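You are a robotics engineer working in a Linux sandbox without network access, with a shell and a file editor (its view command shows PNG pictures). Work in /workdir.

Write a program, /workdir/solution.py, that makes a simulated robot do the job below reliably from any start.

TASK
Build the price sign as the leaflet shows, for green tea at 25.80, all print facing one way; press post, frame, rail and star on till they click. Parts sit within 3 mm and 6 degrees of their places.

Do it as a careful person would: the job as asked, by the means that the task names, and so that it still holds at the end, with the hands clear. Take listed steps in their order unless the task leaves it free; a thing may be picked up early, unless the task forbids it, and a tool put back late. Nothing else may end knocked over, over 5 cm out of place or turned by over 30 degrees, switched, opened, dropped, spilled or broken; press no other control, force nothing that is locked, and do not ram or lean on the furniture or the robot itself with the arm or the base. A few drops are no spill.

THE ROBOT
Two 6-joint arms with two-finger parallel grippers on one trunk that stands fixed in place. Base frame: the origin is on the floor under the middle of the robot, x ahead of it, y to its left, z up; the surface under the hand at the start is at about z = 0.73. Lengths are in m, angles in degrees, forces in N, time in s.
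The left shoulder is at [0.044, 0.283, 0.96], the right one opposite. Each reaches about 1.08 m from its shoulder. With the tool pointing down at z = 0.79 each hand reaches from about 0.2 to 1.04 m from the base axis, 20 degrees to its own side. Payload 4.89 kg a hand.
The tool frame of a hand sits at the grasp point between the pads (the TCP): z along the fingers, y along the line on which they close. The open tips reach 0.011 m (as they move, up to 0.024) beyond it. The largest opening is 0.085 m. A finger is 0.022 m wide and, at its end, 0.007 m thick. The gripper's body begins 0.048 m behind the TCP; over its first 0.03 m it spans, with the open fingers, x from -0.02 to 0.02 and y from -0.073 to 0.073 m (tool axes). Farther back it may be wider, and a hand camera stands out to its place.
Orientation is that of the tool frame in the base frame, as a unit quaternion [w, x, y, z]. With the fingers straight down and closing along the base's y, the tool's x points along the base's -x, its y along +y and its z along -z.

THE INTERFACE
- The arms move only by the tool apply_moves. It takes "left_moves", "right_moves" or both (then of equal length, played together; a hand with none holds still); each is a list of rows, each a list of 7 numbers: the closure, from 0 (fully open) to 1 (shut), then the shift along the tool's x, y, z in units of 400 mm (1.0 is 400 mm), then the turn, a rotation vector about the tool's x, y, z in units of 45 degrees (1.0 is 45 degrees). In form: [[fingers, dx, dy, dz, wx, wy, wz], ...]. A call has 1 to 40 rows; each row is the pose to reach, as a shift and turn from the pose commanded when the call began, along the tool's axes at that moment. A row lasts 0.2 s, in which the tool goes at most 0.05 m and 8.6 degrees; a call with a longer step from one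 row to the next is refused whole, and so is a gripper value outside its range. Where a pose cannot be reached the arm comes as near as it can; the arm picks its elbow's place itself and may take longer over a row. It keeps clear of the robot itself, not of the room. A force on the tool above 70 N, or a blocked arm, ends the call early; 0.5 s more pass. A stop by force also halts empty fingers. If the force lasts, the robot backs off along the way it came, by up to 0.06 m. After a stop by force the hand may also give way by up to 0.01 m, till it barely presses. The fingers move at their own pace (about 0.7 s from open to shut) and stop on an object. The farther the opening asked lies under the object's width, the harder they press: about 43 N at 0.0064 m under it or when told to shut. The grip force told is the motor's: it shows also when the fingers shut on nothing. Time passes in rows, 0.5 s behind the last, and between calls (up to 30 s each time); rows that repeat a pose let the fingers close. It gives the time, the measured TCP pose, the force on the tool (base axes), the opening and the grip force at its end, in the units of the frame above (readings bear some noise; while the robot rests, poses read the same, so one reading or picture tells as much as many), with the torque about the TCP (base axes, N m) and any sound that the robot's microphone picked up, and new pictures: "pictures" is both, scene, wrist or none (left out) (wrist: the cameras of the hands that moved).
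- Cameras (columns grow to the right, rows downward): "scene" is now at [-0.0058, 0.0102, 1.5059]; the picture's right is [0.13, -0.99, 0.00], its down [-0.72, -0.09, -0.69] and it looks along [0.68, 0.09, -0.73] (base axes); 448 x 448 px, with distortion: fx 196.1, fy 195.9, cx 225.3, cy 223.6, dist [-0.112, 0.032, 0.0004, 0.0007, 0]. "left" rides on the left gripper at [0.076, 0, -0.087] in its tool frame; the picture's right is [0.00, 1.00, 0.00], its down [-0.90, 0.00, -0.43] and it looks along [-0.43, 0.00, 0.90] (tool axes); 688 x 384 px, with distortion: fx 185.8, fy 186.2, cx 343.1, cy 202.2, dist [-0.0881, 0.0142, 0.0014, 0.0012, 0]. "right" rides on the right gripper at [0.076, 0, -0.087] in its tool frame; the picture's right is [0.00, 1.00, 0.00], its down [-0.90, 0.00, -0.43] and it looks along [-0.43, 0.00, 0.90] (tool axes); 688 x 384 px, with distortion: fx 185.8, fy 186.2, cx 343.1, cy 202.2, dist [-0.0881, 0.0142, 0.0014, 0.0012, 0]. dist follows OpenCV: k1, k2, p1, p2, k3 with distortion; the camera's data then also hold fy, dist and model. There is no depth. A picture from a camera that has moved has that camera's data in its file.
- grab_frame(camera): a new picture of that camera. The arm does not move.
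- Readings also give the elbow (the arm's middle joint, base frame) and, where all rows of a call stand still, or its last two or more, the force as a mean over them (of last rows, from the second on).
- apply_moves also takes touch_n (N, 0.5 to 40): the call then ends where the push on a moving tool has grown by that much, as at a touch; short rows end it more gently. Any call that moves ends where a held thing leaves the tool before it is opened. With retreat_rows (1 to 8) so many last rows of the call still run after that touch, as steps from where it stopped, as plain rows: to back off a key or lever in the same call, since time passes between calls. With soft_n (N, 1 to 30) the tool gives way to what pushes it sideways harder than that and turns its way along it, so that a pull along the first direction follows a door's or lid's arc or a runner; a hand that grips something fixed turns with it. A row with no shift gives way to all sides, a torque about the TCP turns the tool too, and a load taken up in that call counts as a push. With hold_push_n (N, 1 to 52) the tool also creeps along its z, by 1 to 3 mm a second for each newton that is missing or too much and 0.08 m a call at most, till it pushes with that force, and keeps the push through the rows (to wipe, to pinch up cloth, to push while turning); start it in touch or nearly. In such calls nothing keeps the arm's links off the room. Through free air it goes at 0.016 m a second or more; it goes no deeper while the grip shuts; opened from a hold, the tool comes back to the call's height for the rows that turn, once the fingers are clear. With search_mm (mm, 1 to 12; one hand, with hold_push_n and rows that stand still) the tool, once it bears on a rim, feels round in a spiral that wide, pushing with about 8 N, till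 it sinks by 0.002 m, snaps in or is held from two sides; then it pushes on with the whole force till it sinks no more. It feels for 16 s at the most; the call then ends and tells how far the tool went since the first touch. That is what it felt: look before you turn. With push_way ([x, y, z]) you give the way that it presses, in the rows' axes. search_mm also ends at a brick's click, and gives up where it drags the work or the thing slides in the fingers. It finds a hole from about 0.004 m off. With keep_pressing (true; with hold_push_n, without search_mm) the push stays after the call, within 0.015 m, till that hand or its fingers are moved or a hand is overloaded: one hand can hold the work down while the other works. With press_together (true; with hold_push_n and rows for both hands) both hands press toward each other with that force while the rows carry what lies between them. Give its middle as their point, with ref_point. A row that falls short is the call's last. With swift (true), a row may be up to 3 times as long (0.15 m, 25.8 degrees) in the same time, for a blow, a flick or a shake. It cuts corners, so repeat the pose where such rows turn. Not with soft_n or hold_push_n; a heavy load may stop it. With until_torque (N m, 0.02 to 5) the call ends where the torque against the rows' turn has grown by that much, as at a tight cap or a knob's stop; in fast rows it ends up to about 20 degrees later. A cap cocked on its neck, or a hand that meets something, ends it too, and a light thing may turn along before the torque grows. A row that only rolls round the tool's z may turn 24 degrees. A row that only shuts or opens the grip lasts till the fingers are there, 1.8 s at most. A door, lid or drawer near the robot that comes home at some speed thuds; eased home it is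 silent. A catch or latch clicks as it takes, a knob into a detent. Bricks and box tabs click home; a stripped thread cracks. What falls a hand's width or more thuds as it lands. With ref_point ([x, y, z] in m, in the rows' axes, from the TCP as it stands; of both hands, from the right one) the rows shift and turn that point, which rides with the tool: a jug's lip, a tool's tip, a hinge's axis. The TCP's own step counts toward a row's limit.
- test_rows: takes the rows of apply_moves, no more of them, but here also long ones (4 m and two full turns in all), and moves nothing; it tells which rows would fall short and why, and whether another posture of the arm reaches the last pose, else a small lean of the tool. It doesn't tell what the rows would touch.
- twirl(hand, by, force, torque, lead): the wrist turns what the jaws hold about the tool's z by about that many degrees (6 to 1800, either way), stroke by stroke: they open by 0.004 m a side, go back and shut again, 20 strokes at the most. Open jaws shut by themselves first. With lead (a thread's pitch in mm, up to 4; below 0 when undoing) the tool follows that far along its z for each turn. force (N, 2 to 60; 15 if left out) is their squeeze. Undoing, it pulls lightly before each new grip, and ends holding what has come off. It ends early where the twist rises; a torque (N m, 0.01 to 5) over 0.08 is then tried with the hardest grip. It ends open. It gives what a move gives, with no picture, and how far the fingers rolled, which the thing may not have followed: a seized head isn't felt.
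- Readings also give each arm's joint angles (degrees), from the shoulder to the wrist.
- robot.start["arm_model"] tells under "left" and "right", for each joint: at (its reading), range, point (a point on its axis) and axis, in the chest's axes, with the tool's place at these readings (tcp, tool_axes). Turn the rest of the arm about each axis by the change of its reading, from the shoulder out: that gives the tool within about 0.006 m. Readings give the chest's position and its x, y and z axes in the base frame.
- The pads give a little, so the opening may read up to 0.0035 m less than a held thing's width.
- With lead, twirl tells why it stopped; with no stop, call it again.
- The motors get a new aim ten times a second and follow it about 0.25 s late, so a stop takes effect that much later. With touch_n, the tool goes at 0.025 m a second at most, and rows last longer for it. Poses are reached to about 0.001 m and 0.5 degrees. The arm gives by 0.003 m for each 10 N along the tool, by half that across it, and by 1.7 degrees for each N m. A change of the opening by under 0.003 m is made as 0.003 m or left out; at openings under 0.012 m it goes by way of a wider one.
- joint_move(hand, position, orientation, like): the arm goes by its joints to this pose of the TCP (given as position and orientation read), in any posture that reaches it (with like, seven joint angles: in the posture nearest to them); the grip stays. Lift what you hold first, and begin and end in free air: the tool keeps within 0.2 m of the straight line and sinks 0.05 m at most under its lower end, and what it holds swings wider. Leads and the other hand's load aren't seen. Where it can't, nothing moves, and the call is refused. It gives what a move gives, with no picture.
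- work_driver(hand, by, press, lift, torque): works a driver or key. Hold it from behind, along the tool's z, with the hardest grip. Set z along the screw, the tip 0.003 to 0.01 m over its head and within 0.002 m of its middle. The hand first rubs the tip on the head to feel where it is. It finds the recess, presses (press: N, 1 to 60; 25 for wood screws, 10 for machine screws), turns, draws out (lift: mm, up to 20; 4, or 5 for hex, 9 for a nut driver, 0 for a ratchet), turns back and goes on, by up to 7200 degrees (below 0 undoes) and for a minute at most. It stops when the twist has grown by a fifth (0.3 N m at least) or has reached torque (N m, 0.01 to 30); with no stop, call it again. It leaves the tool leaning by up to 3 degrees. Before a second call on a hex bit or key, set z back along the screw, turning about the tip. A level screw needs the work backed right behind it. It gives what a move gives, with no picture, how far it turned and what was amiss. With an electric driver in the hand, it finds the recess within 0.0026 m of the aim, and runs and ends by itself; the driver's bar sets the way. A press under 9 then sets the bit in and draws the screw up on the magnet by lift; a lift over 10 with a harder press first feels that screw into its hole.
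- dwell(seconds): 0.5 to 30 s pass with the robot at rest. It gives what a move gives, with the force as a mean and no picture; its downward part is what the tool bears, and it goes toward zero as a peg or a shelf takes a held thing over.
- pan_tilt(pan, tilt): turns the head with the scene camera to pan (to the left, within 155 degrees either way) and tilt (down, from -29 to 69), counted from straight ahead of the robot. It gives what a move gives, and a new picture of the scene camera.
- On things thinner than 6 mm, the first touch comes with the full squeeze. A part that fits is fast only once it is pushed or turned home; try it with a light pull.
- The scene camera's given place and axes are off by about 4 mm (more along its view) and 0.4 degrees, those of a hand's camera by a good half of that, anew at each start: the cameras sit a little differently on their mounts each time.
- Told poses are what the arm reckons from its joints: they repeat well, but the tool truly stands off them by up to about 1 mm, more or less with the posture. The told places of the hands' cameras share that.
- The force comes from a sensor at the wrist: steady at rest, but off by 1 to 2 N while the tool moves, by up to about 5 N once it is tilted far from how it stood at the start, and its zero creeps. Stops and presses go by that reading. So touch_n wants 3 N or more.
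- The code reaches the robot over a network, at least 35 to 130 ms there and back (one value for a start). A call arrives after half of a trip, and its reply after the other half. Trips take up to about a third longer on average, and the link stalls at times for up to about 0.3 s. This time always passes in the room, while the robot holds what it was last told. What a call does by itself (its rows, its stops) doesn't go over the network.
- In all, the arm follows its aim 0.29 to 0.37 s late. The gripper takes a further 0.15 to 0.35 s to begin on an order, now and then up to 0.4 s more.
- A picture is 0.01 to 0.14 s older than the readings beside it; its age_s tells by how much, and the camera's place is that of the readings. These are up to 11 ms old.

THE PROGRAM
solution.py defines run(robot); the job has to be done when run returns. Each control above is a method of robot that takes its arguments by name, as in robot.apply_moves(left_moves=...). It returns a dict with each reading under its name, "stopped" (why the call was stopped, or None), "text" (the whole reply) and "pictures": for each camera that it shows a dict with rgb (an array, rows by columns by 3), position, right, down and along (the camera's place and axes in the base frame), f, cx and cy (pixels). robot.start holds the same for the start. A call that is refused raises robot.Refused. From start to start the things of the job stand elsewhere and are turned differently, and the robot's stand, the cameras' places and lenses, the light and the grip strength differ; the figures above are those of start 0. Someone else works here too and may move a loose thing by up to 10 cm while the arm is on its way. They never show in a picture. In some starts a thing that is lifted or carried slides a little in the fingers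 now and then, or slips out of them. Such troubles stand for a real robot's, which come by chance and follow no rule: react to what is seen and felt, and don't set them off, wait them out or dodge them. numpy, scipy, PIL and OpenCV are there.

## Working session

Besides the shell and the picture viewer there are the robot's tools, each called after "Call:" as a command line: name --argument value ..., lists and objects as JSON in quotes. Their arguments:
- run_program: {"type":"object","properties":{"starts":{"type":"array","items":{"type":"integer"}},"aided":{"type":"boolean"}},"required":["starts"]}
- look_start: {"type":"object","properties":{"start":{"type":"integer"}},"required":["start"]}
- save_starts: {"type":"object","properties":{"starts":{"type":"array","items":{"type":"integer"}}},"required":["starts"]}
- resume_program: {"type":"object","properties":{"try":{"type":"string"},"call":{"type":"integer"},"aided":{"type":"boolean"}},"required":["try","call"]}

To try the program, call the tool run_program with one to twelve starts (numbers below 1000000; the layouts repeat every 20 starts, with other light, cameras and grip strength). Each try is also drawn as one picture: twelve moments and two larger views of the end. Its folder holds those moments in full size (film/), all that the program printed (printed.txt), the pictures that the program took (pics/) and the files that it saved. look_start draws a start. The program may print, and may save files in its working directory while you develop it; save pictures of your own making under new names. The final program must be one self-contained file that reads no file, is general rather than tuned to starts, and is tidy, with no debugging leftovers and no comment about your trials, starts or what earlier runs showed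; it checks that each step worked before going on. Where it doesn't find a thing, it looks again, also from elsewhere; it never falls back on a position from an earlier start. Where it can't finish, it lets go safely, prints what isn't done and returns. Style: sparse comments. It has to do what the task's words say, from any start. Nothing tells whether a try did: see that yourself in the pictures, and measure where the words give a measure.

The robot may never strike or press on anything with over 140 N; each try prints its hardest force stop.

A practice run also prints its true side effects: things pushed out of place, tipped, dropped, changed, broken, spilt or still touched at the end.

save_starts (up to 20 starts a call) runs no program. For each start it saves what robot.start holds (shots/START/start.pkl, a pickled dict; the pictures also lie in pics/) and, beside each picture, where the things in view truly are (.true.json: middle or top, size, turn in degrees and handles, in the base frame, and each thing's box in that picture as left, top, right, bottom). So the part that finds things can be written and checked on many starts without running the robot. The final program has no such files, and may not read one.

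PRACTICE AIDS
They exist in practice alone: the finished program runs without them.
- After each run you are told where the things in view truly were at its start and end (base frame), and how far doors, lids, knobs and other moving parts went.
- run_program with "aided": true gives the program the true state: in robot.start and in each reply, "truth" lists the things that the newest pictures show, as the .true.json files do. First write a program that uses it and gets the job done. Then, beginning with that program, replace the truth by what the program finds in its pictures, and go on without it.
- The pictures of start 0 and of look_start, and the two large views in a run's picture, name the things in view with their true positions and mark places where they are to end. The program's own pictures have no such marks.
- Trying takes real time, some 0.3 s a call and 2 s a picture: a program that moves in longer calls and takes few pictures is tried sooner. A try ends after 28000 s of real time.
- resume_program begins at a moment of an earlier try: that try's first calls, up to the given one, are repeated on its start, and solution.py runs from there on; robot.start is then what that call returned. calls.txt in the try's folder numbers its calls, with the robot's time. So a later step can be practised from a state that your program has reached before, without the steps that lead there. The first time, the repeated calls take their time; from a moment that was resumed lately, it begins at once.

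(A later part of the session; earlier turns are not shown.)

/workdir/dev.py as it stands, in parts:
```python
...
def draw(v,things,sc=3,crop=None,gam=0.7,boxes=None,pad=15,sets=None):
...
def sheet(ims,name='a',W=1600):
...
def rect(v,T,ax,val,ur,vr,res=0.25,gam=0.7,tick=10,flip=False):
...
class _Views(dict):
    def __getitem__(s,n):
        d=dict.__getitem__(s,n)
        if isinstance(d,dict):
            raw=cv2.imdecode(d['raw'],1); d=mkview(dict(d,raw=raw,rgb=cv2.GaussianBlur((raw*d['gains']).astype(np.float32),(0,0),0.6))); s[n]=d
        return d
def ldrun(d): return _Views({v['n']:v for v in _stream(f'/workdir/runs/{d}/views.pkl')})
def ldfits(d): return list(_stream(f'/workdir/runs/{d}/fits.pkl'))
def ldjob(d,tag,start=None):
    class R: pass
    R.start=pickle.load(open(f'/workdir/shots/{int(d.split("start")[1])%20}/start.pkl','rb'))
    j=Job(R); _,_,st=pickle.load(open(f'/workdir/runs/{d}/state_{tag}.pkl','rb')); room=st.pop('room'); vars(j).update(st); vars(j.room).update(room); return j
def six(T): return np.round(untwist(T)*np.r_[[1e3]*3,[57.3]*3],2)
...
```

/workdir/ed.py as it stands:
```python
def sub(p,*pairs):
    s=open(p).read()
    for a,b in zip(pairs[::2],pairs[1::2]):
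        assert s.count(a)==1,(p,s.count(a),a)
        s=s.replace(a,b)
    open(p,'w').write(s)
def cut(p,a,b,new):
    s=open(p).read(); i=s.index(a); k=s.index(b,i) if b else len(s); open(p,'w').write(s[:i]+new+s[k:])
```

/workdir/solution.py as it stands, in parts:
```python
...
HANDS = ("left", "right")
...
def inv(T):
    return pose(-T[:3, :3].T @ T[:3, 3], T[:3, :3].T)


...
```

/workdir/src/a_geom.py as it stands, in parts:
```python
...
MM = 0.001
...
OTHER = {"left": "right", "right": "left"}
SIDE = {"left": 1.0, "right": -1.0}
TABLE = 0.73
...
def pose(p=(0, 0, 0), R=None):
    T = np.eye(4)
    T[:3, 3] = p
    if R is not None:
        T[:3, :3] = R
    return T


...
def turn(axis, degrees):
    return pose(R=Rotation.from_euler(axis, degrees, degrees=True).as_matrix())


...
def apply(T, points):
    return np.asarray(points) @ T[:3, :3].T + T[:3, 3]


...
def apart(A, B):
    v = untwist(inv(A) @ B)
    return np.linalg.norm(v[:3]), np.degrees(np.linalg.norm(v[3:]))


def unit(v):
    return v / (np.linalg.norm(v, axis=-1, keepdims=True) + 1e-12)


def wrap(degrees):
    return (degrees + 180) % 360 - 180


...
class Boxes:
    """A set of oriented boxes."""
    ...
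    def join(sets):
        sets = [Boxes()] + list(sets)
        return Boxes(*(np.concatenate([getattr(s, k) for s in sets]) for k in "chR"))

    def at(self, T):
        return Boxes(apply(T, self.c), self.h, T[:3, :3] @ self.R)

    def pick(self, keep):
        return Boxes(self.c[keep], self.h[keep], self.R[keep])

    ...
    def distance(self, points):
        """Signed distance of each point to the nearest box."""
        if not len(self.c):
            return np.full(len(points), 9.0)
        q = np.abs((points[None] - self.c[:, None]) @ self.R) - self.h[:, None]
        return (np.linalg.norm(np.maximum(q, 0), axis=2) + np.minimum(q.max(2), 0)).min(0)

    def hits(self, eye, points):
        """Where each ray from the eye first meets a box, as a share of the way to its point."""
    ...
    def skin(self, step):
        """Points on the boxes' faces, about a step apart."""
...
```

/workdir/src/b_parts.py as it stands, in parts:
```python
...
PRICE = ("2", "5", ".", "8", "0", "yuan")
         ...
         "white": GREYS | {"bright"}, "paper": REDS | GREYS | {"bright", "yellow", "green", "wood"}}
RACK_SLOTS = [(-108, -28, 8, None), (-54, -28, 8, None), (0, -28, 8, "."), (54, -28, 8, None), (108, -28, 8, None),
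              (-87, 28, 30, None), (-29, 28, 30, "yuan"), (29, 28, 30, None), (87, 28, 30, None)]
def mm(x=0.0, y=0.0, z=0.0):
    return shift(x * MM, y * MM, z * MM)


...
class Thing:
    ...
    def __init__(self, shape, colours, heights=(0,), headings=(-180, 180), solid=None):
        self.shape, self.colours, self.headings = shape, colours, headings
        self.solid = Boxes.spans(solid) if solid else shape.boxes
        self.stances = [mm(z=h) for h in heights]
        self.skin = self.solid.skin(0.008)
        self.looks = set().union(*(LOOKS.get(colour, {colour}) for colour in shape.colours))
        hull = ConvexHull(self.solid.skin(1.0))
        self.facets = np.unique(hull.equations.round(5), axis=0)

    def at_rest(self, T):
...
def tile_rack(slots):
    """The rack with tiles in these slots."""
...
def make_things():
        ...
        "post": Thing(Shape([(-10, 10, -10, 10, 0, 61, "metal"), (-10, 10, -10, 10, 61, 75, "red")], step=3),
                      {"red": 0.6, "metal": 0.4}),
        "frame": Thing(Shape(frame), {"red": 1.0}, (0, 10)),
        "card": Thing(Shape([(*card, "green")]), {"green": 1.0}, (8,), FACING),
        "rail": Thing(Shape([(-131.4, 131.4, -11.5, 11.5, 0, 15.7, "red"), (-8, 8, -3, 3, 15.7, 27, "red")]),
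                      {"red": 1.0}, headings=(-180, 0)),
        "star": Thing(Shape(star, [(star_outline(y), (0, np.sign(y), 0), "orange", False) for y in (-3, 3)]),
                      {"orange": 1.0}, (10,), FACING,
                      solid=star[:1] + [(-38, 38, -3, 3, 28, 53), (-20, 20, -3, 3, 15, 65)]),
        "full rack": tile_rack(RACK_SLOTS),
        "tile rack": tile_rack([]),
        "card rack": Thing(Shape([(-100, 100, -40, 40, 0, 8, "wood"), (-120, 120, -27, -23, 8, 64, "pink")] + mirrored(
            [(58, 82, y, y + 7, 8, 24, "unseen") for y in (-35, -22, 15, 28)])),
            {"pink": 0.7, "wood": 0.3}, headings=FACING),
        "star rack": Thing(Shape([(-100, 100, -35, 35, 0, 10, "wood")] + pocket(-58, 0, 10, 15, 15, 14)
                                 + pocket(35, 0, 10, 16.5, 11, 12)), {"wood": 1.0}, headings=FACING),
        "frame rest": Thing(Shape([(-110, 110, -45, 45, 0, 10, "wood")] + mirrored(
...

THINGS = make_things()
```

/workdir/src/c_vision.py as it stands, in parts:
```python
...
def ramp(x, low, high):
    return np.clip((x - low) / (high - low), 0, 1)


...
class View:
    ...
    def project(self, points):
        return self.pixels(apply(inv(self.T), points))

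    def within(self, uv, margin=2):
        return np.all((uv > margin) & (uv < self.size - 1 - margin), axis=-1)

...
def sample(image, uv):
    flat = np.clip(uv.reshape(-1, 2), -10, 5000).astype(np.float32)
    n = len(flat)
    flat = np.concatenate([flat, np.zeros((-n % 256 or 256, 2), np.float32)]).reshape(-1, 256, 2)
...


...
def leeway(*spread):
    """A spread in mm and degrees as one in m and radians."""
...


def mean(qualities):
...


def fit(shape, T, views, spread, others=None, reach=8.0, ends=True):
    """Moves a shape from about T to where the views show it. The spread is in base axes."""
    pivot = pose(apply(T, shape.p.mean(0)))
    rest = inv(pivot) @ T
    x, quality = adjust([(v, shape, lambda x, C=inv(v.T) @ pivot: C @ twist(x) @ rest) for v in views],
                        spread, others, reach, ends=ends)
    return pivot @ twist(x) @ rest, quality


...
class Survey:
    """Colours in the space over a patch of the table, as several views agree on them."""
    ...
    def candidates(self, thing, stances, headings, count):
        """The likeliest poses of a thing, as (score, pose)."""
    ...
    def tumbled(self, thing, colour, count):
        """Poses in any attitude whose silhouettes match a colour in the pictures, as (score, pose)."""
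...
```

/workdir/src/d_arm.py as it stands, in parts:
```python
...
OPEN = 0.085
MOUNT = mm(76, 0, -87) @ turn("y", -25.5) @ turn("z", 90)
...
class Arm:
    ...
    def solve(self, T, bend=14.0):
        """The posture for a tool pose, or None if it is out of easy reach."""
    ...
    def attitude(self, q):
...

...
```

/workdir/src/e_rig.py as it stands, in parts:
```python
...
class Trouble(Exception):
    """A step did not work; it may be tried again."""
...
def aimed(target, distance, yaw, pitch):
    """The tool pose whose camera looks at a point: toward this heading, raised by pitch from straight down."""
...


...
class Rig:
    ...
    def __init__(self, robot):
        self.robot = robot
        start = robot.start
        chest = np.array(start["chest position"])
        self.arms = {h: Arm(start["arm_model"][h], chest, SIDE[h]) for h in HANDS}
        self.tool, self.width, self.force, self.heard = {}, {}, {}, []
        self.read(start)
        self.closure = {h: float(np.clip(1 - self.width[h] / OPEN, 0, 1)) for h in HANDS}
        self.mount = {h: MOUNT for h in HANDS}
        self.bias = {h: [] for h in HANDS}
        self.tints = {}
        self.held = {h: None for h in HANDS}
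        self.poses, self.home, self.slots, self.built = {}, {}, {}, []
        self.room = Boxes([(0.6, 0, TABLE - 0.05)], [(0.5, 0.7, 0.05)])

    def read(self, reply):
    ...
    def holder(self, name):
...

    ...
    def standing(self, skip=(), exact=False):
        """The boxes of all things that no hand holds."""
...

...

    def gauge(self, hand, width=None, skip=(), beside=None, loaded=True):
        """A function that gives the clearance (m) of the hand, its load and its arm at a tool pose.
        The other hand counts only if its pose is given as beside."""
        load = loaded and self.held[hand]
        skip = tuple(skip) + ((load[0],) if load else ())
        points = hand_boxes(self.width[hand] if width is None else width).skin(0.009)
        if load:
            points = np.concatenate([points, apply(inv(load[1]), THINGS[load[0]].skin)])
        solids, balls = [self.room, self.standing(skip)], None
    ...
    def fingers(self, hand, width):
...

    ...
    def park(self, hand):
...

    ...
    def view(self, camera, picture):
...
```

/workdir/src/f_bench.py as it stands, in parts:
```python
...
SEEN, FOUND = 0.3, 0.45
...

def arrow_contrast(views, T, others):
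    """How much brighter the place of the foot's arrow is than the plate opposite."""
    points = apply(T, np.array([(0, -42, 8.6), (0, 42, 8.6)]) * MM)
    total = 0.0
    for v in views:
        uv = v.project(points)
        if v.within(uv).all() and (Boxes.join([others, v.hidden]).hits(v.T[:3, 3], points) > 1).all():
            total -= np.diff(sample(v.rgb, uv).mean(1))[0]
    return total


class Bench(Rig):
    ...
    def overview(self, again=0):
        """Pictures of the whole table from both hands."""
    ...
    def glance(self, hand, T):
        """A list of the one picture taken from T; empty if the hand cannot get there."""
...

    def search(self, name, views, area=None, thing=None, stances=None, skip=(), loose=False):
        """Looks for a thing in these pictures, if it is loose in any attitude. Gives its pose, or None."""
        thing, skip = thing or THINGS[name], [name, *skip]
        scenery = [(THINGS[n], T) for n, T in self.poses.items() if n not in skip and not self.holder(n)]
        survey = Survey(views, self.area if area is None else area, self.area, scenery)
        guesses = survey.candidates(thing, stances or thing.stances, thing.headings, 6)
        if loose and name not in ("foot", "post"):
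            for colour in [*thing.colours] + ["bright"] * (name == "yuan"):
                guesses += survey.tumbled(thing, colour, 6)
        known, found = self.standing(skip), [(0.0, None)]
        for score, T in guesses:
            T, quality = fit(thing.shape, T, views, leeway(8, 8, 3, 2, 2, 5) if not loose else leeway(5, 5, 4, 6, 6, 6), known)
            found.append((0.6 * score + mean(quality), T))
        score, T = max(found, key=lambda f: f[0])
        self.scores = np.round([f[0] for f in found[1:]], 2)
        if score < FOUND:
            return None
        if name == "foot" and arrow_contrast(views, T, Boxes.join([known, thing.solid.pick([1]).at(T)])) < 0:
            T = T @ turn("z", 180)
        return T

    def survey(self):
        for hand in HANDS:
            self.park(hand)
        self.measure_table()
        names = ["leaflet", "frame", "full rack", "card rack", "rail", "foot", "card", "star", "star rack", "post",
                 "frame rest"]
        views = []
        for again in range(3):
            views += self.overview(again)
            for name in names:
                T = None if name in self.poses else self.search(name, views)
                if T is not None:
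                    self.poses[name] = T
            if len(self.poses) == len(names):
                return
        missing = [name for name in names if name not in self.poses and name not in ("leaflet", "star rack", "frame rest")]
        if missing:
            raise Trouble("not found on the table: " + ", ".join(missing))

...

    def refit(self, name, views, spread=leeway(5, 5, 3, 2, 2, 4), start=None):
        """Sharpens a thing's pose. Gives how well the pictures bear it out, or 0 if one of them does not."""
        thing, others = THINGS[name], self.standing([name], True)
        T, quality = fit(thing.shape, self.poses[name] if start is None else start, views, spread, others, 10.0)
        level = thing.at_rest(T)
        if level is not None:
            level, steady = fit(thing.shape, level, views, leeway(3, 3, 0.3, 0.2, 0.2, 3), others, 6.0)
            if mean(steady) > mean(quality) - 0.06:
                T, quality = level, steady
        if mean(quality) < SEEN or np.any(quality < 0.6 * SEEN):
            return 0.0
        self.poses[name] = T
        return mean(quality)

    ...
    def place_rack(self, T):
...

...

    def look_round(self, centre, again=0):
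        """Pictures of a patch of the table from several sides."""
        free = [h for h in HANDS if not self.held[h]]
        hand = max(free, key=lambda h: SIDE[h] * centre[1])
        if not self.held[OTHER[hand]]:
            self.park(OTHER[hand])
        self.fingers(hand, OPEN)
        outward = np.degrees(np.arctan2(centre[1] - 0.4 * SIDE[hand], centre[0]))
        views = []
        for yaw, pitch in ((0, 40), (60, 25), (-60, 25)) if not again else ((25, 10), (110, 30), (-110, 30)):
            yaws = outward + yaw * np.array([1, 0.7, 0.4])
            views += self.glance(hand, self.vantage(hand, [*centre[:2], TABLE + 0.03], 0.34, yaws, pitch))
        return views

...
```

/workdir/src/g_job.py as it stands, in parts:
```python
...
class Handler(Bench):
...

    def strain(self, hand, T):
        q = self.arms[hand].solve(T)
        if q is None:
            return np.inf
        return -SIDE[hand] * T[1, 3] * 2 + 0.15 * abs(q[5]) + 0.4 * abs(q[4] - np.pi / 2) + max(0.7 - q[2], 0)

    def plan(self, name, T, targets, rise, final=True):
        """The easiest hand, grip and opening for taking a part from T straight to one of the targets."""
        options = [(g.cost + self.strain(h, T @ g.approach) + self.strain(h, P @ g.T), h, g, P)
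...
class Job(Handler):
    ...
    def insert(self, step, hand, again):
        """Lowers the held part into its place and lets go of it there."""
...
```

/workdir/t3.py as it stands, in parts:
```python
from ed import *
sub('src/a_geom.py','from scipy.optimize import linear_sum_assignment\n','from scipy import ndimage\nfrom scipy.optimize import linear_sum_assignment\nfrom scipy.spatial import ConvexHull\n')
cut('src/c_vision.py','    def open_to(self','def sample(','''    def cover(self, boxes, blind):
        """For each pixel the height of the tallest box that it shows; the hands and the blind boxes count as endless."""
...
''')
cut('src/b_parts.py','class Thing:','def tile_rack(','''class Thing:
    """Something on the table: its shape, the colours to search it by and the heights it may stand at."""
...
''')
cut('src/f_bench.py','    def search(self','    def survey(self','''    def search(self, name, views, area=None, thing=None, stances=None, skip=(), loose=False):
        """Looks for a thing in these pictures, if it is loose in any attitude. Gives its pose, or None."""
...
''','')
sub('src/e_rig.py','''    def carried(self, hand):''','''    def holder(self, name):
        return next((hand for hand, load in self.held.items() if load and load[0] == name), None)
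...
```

```bash
cd /workdir; export OMP_NUM_THREADS=1; grep -h "search card [^r]" runs/013_start{0,10,12}/log.txt | cut -c1-200
cat > /tmp/a.py <<'E'
exec(open('dev.py').read())
import re
run='013_start10'
V=ldrun(run); j=ldjob(run,'post'); P=dict(j.poses); j.slots={}; j.held={h:None for h in HANDS}
log=open(f'runs/{run}/log.txt').read()
c=int(re.search(r'\[(\d+)\] search',log).group(1)); views=[V[n] for n in V if V[n].hand!='scene' and dict.__getitem__(V,n).call<=c]
j.poses={n:P[n] for n in ['card rack','frame','rail']}
thing=THINGS['card']
s=Survey(views,j.area,j.area,[(THINGS[n],T) for n,T in j.poses.items()])
for sc,T in s.candidates(thing,thing.stances,thing.headings,4):
    T2,q=fit(thing.shape,T,views,leeway(8,8,3,2,2,5),j.standing(['card']))
    print(round(sc,2),six(inv(P['card'])@T),six(inv(P['card'])@T2),q.round(2))
sheet([draw(v,[(thing.shape,P['card'])],3,'auto') for v in views])
E
python3 /tmp/a.py
```

```text
[17] search card [0.55 0.28 0.47 0.27] [675.1 397.5 764.7] yaw -87.9 lean 1.0 truth [0.678, 0.402, 0.766] -88.0
[17] search card [0.45 0.23 0.26 0.22] [639.6 344.2 764.6] yaw -96.8 lean 1.2 truth [0.641, 0.342, 0.766] -96.0
[17] search card [0.54 0.33 0.29 0.19] [580.8 295.5 765.6] yaw -90.2 lean 1.5 truth [0.582, 0.295, 0.766] -90.0
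[279] search card [0.54 0.26 0.23 0.2 ] [582.  295.1 767.3] yaw -90.4 lean 0.8 truth [0.582, 0.295, 0.766] -90.0
[311] search card [0.24 0.15 0.15 0.14] None
[318] search card [0.21 0.17 0.15 0.14] None
[332] search card [0.17 0.15 0.17 0.14] None
[338] search card [0.21 0.18 0.16 0.16] None
[345] search card [0.17 0.17 0.13 0.12] None
[359] search card [0.17 0.15 0.17 0.15] None
[365] search card [0.2  0.15 0.16 0.14] None
[372] search card [0.19 0.17 0.13 0.12] None
[386] search card [0.18 0.16 0.15 0.14] None
[392] search card [0.25 0.16 0.16 0.14] None
[399] search card [0.21 0.17 0.14 0.13] None
[413] search card [0.18 0.18 0.15 0.15] None
0.18 [-8.01  7.04  1.34 -1.    0.62  1.78] [-0.43  0.47 -0.77 -0.2   0.04 -0.1 ] [0.68 0.12 0.   0.37 0.02  nan]
0.15 [-48.67  10.27   1.71  -0.98   0.65   5.78] [-43.93   0.81   0.88  -0.48   1.61   2.9 ] [0.04 0.01 0.   0.09 0.14  nan]
0.13 [-68.06   3.94   2.02  -1.02   0.58  -2.22] [-65.3   -0.53   2.63  -0.57   0.35  -1.76] [0.02 0.   0.   0.08 0.02  nan]
0.12 [ -1.67 -12.35   1.61  -1.06   0.51 -10.22] [ 0.57 -4.35  2.88 -1.51 -0.37 -2.  ] [0.61 0.05 0.   0.08 0.08  nan]
```

View /workdir/v/a.png

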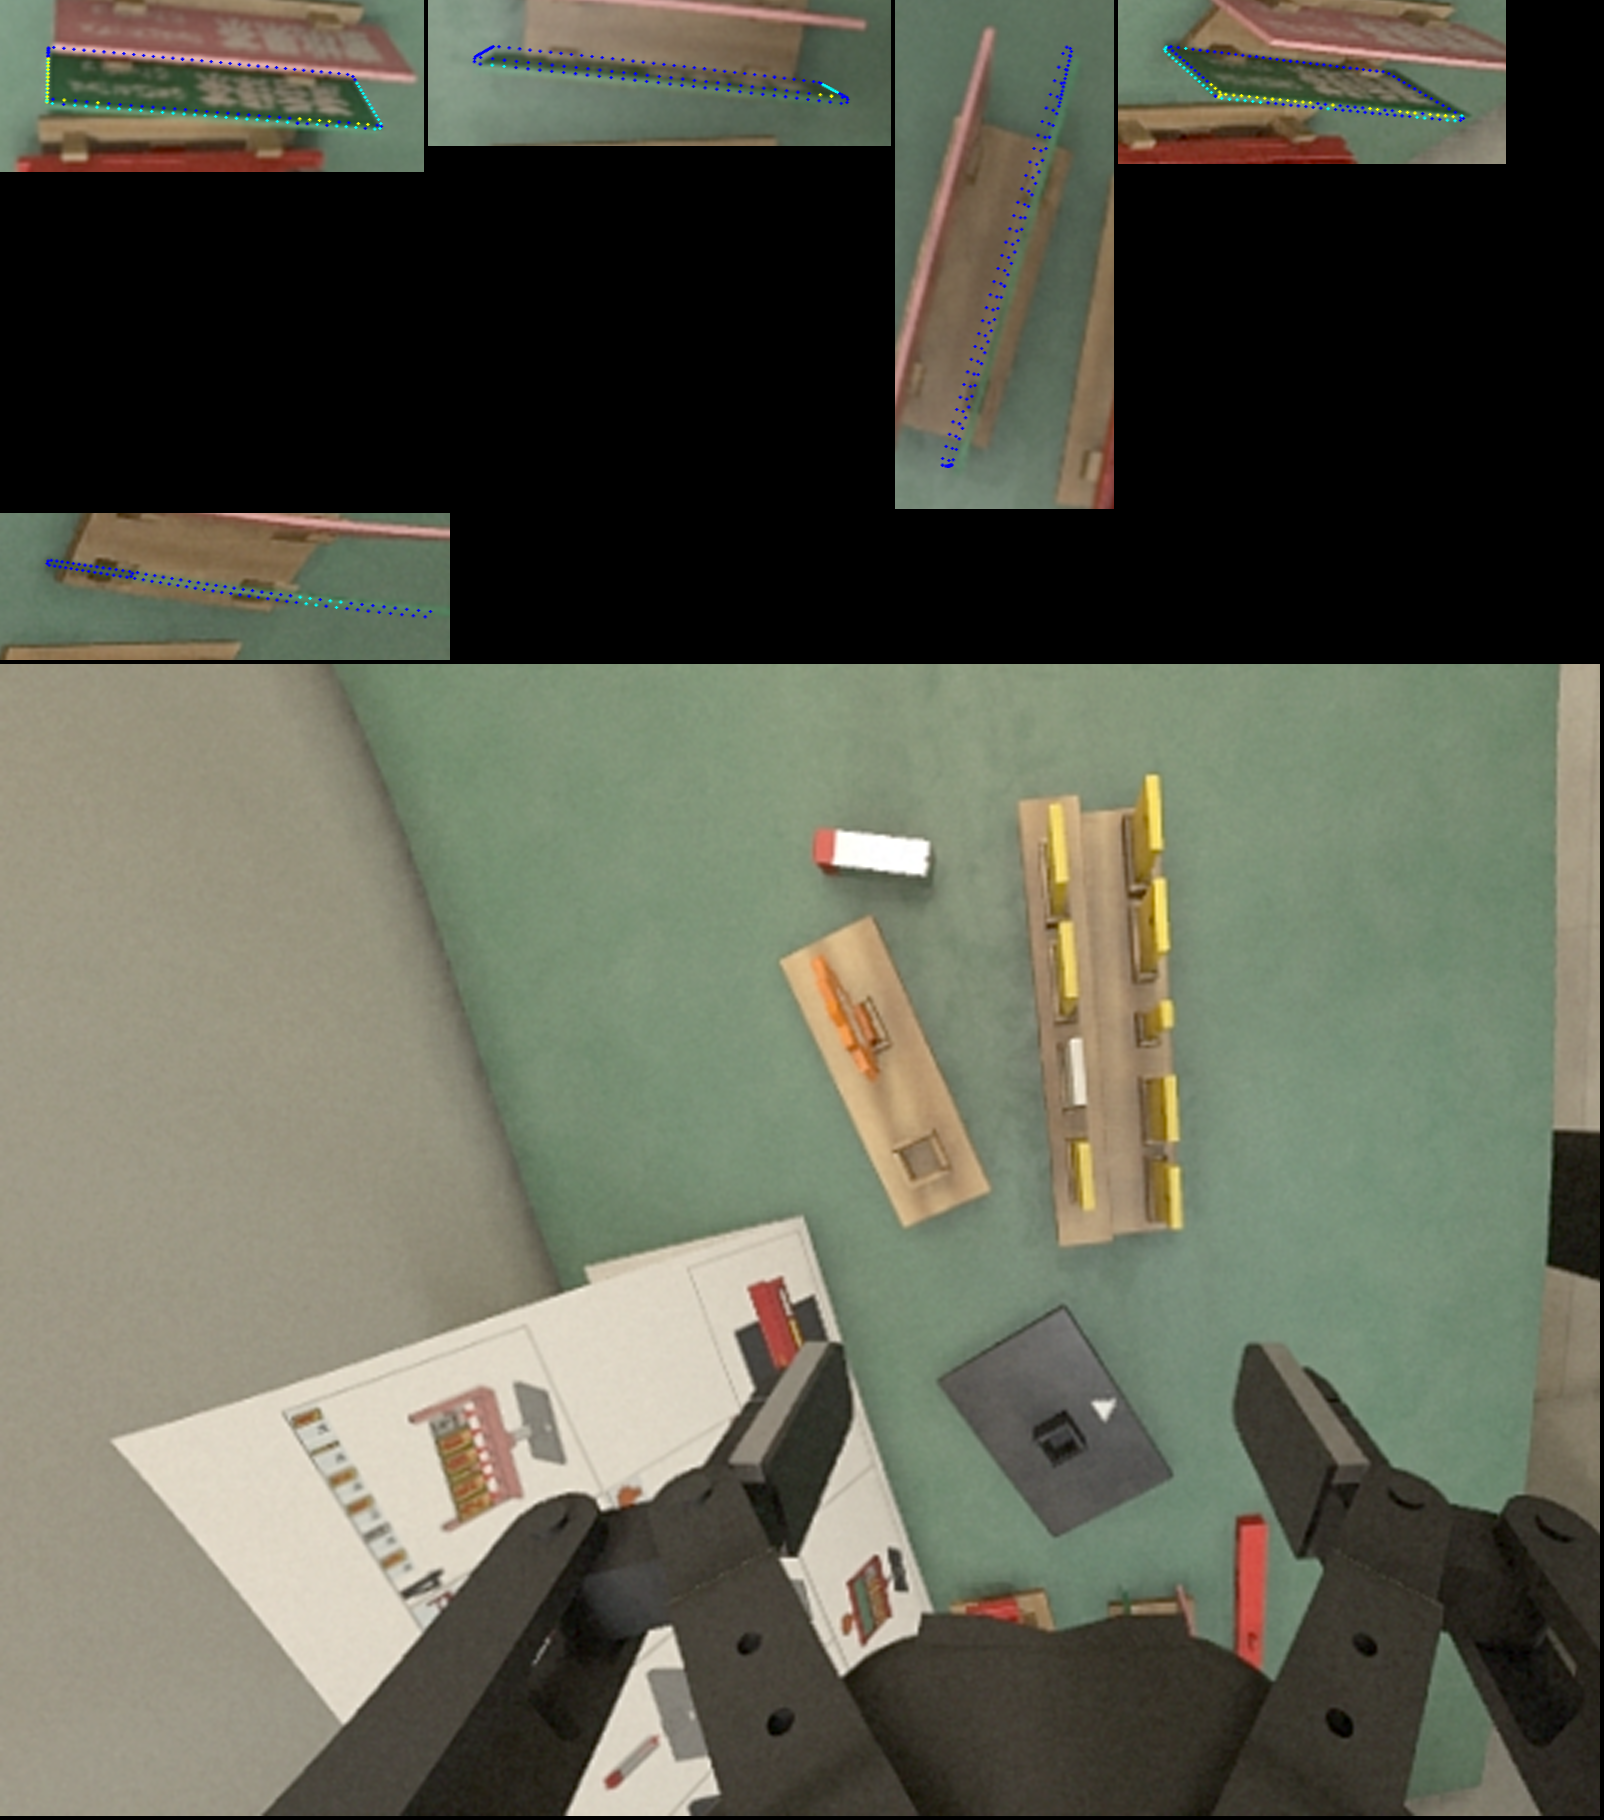

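```bash
cd /workdir; export OMP_NUM_THREADS=1
cat > /tmp/a.py <<'E'
exec(open('dev.py').read())
ims=[]
for run in ('013_start0','013_start17'):
  V=ldrun(run); F=ldfits(run)
  for name,ur,vr,res,y in (('.',(-10,10),(-2,62),0.25,-3),('yuan',(-20,20),(-2,62),0.25,-3),('8',(-20,20),(-2,62),0.25,-3),('star',(-40,40),(-2,68),0.27,-3),('card',(-122,122),(-2,58),0.3,-2)):
    f=[f for f in F if len(f)==1 and f[0][1]==name][0][0]
    v=V[f[0]]; ims.append(rect(v,v.T@f[3],'xz',y,ur,vr,res,gam=1))
sheet(ims)
E
python3 /tmp/a.py
```

```text
(no output)
```

View /workdir/v/a.png

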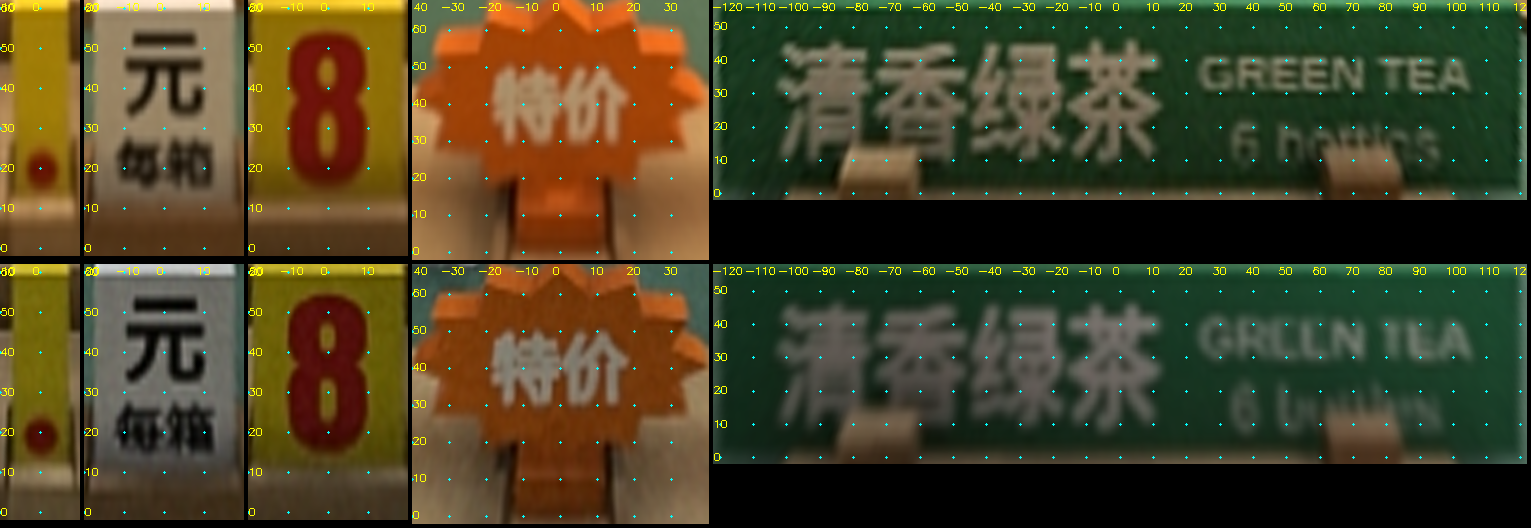

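```bash
cd /workdir; export OMP_NUM_THREADS=1
for d in runs/013_*; do echo -n "$(basename $d) post takes: $(grep -c 'took post' $d/log.txt); "; done; echo
python3 - <<'E'
from ed import *
p='src/b_parts.py'
sub(p,'''RACK_SLOTS = [''','''RACKS = {"card": "card rack", "star": "star rack", "frame": "frame rest", **{mark: "tile rack" for mark in PRICE}}
RACK_SLOTS = [''',
'''        hull = ConvexHull(self.solid.skin(1.0))
        self.facets = np.unique(hull.equations.round(5), axis=0)
''','''        corners = self.solid.skin(1.0)
        self.facets = np.unique(ConvexHull(corners).equations.round(5), axis=0)
        middle = pose((corners.min(0) + corners.max(0)) / 2)
        flips = [np.eye(4)] + [middle @ turn(axis, 180) @ inv(middle) for axis in "yzx"]
        self.flips = [F for F in flips if self.solid.distance(apply(F, corners)).max() < 0.001]
''',
'''(-20, 20, -3, 3, 15, 65)]),''','''(-20, 20, -3, 3, 18, 65)]),''',
'''THINGS = make_things()
''','''def front(y, face, patch):
    """Points all over a part's front, and which of them lie in its printed patch. Both are spans in x and z."""
    x, z = (a.ravel() for a in np.meshgrid(np.linspace(*face[:2], 40), np.linspace(*face[2:], 40)))
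    printed = (x > patch[0]) & (x < patch[1]) & (z > patch[2]) & (z < patch[3])
    return np.c_[x, np.full(len(x), y), z] * MM, printed


THINGS = make_things()
FRONTS = {**{mark: front(-3, (-15, 15, 3, 57), (-11, 11, 14, 55)) for mark in PRICE},
          ".": front(-3, (-4.5, 4.5, 3, 57), (-5, 5, 14, 25)),
          "card": front(-2, (-115, 115, 4, 52), (-102, 13, 9, 46)),
          "star": front(-3, (-24, 24, 26, 55), (-18, 18, 30, 51))}
''')
sub('src/c_vision.py','''def fit(shape, T, views''','''def better_half(qualities):
    shown = np.sort(qualities[~np.isnan(qualities)])
    return mean(shown[len(shown) // 2:])


def fit(shape, T, views''')
sub('src/e_rig.py','''        self.poses, self.home, self.slots, self.built = {}, {}, {}, []
''','''        self.poses, self.home, self.slots, self.built = {}, {}, {}, []
        self.stray, self.unread, self.mistaken, self.doubts = set(), set(), [], []
''','''    def gauge(self''','''    def strain(self, hand, T):
        """How awkward a tool pose is for an arm; inf if it is out of reach."""
        q = self.arms[hand].solve(T)
        if q is None:
            return np.inf
        return -SIDE[hand] * T[1, 3] * 2 + 0.15 * abs(q[5]) + 0.4 * abs(q[4] - np.pi / 2) + max(0.7 - q[2], 0)

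    def gauge(self''')
p='src/f_bench.py'
sub(p,'''def arrow_contrast(''','''def print_match(name, T, view, others):
    """Above 0 if a picture shows the print on the front of a part at T, below 0 if it shows none, else 0."""
    points, printed = FRONTS[name]
    points, eye = apply(T, points), view.T[:3, 3]
    uv = view.project(points)
    seen = view.within(uv) & (Boxes.join([others, view.hidden]).hits(eye, points) > 1)
    if unit(points.mean(0) - eye) @ T[:3, 1] < 0.35 or min(seen[printed].mean(), seen[~printed].mean()) < 0.35:
        return 0.0
    tone = np.log(sample(view.rgb, uv[seen]) + 10)
    tone -= np.median(tone, axis=0)
    ink = ramp(-0.5 * tone.mean(1) if name == "yuan" else np.ptp(tone, axis=1), 0.22, 0.5)
    return ink[printed[seen]].mean() - 1.5 * ink[~printed[seen]].mean() - 0.12


def arrow_contrast(''')
cut(p,'    def search(self','    def survey(self','''    def search(self, name, views, area=None, hints=(), thing=None, stances=None, skip=(), loose=False):
        """Looks for a thing in these pictures: at the hinted poses, in its stances and, if it is loose, in any
        attitude. Gives its pose, or None."""
        thing, skip = thing or THINGS[name], [name, *skip]
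        scenery = [(THINGS[n], T) for n, T in self.poses.items() if n not in skip and not self.holder(n)]
        survey = Survey(views, self.area if area is None else area, self.area, scenery)
        guesses = [(0.45, T) for T in hints] + survey.candidates(thing, stances or thing.stances, thing.headings, 6)
        if loose and name not in ("foot", "post"):
            for colour in [*thing.colours] + ["bright"] * (name == "yuan"):
                guesses += survey.tumbled(thing, colour, 6)
        known, found = self.standing(skip), [(0.0, None)]
        spread = leeway(5, 5, 4, 6, 6, 6) if loose else leeway(8, 8, 3, 2, 2, 5)
        for score, T in guesses:
            T, quality = fit(thing.shape, T, views, spread, known)
            centre = apply(T, thing.skin.mean(0))
            wrong = sum(n == name and np.linalg.norm(centre - place) < 0.015 for n, place in self.mistaken)
            found.append((0.6 * score + better_half(quality) - 0.2 * wrong, T))
        score, T = max(found, key=lambda f: f[0])
        self.scores = np.round([f[0] for f in found[1:]], 2)
        if score < FOUND:
            return None
        if name == "foot" and arrow_contrast(views, T, Boxes.join([known, thing.solid.pick([1]).at(T)])) < 0:
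            T = T @ turn("z", 180)
        return T

''')
sub(p,'''                T = None if name in self.poses else self.search(name, views)
''','''                hints = [self.poses["card rack"] @ mm(0, 25, 8)] if name == "card" and "card rack" in self.poses else []
                T = None if name in self.poses else self.search(name, views, hints=hints)
''',
'''    def refit(self, name, views, spread=leeway(5, 5, 3, 2, 2, 4), start=None):''','''    def refit(self, name, views, spread=leeway(5, 5, 3, 2, 2, 4), start=None, ends=True):''',
'''views, spread, others, 10.0)''','''views, spread, others, 10.0, ends)''',
'''leeway(3, 3, 0.3, 0.2, 0.2, 3), others, 6.0)''','''leeway(3, 3, 0.3, 0.2, 0.2, 3), others, 6.0, ends)''')
cut(p,'    def look_round(',None,'''    def look_round(self, points, distance, count, skip=(), again=0):
        """Pictures of these points from several sides, chosen so that none of them stays hidden."""
        others, options = self.standing(skip), []
        free = [hand for hand in HANDS if not self.held[hand]]
        for hand in free:
            self.fingers(hand, OPEN)
            clearance = self.gauge(hand)
            for yaw in np.arange(0, 360, 20) + 7 * again:
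                for pitch, farther in ((18, 0), (35, 0), (48, 0), (62, 0), (18, 0.09), (40, 0.09)):
                    T = aimed(points.mean(0), distance + farther, yaw, pitch)
                    if clearance(T) > 0.018:
                        cost = abs(pitch - (35, 50, 20)[again % 3]) / 250 + farther + 0.1 * self.strain(hand, T)
                        options.append((others.hits((T @ MOUNT)[:3, 3], points) > 1, cost, yaw, hand, T))
        chosen, wanted = [], np.ones(len(points))
        while options and len(chosen) < count:
            seen, _, yaw, hand, T = max(options, key=lambda o: np.average(o[0], weights=wanted) - o[1])
            chosen.append((hand, self.arms[hand].solve(T)[5], T))
            wanted[seen] *= 0.4
            options = [o for o in options if abs(wrap(o[2] - yaw)) > 55]
        views = []
        for hand, _, T in sorted(chosen, key=lambda c: c[:2]):
            if OTHER[hand] in free:
                self.park(OTHER[hand])
            views += self.glance(hand, T)
        return views

    def look_about(self, centre, skip, again):
        """Pictures of the table round a point."""
        patch = Boxes([(*centre[:2], TABLE + 0.015)], [(0.1, 0.1, 1e-4)]).skin(0.02)
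        return self.look_round(patch, 0.3, 4, skip, again)

    def read_print(self, name, views):
        """Turns a part's pose the way round in which its print shows, or else the way that is not ruled out."""
        poses, others = [self.poses[name] @ F for F in THINGS[name].flips], self.standing([name])
        scores = np.array([max((print_match(name, T, v, others) for v in views), key=abs, default=0) for T in poses])
        second, best = np.sort(scores)[-2:]
        if best > 0.12 and best > second + 0.1:
            self.unread.discard(name)
        self.poses[name] = poses[scores.argmax()]

    def find_rack(self, name, views):
        """Finds a part's rack anew, and takes along what stands in it."""
        rack = RACKS[name]
        before = self.poses[rack]
        tiles = rack == "tile rack"
        T = self.search(rack, views, before[:2, 3:] + [-0.15, 0.15], [before], tile_rack(self.slots.values()) if tiles else None,
                        skip=self.slots if tiles else [name])
        if T is not None:
            self.poses[rack] = T
            if tiles:
                self.place_rack(T)
            if name in self.home:
                self.home[name] = T @ inv(before) @ self.home[name]

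    def find_again(self, name, again):
        """Finds a thing that is not where it was: moved, alone or with its rack, or dropped."""
        last, centre, views = self.poses[name], self.middle(name), []
        for sweep in range(3):
            views += self.look_about(centre, [name], again + sweep) if sweep < 2 else self.overview(again % 3)
            if RACKS.get(name) in self.poses and np.linalg.norm((self.middle(RACKS[name]) - centre)[:2]) < 0.22:
                self.find_rack(name, views)
            hints = [last] + [self.home[name]] * (name in self.home) if name in self.home else [last]
            T = self.search(name, views, centre[:2, None] + [-0.18, 0.18] if sweep < 2 else None, hints,
                            loose=name != "full rack")
            if T is not None:
                known = [T @ F for F in THINGS[name].flips for hint in hints if close(T @ F, hint, 0.012, 12)]
                self.poses[name] = known[0] if known else T
                if not known:
                    self.stray.add(name)
                    self.unread |= {name} & set(FRONTS)
                    self.slots.pop(name, None)
                return
        raise Trouble(f"the {name} is lost")
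''')
sub('src/a_geom.py','''def unit(v):''','''def close(A, B, distance, angle):
    return bool(np.all(np.array(apart(A, B)) < (distance, angle)))


def unit(v):''')
E
```

```text
013_start0 post takes: 1; 013_start10 post takes: 1; 013_start12 post takes: 1; 013_start15 post takes: 2; 013_start17 post takes: 1; 013_start18 post takes: 0; 013_start2 post takes: 2; 013_start3 post takes: 1; 013_start4 post takes: 2; 013_start5 post takes: 1; 013_start6 post takes: 1; 013_start7 post takes: 1; 
```

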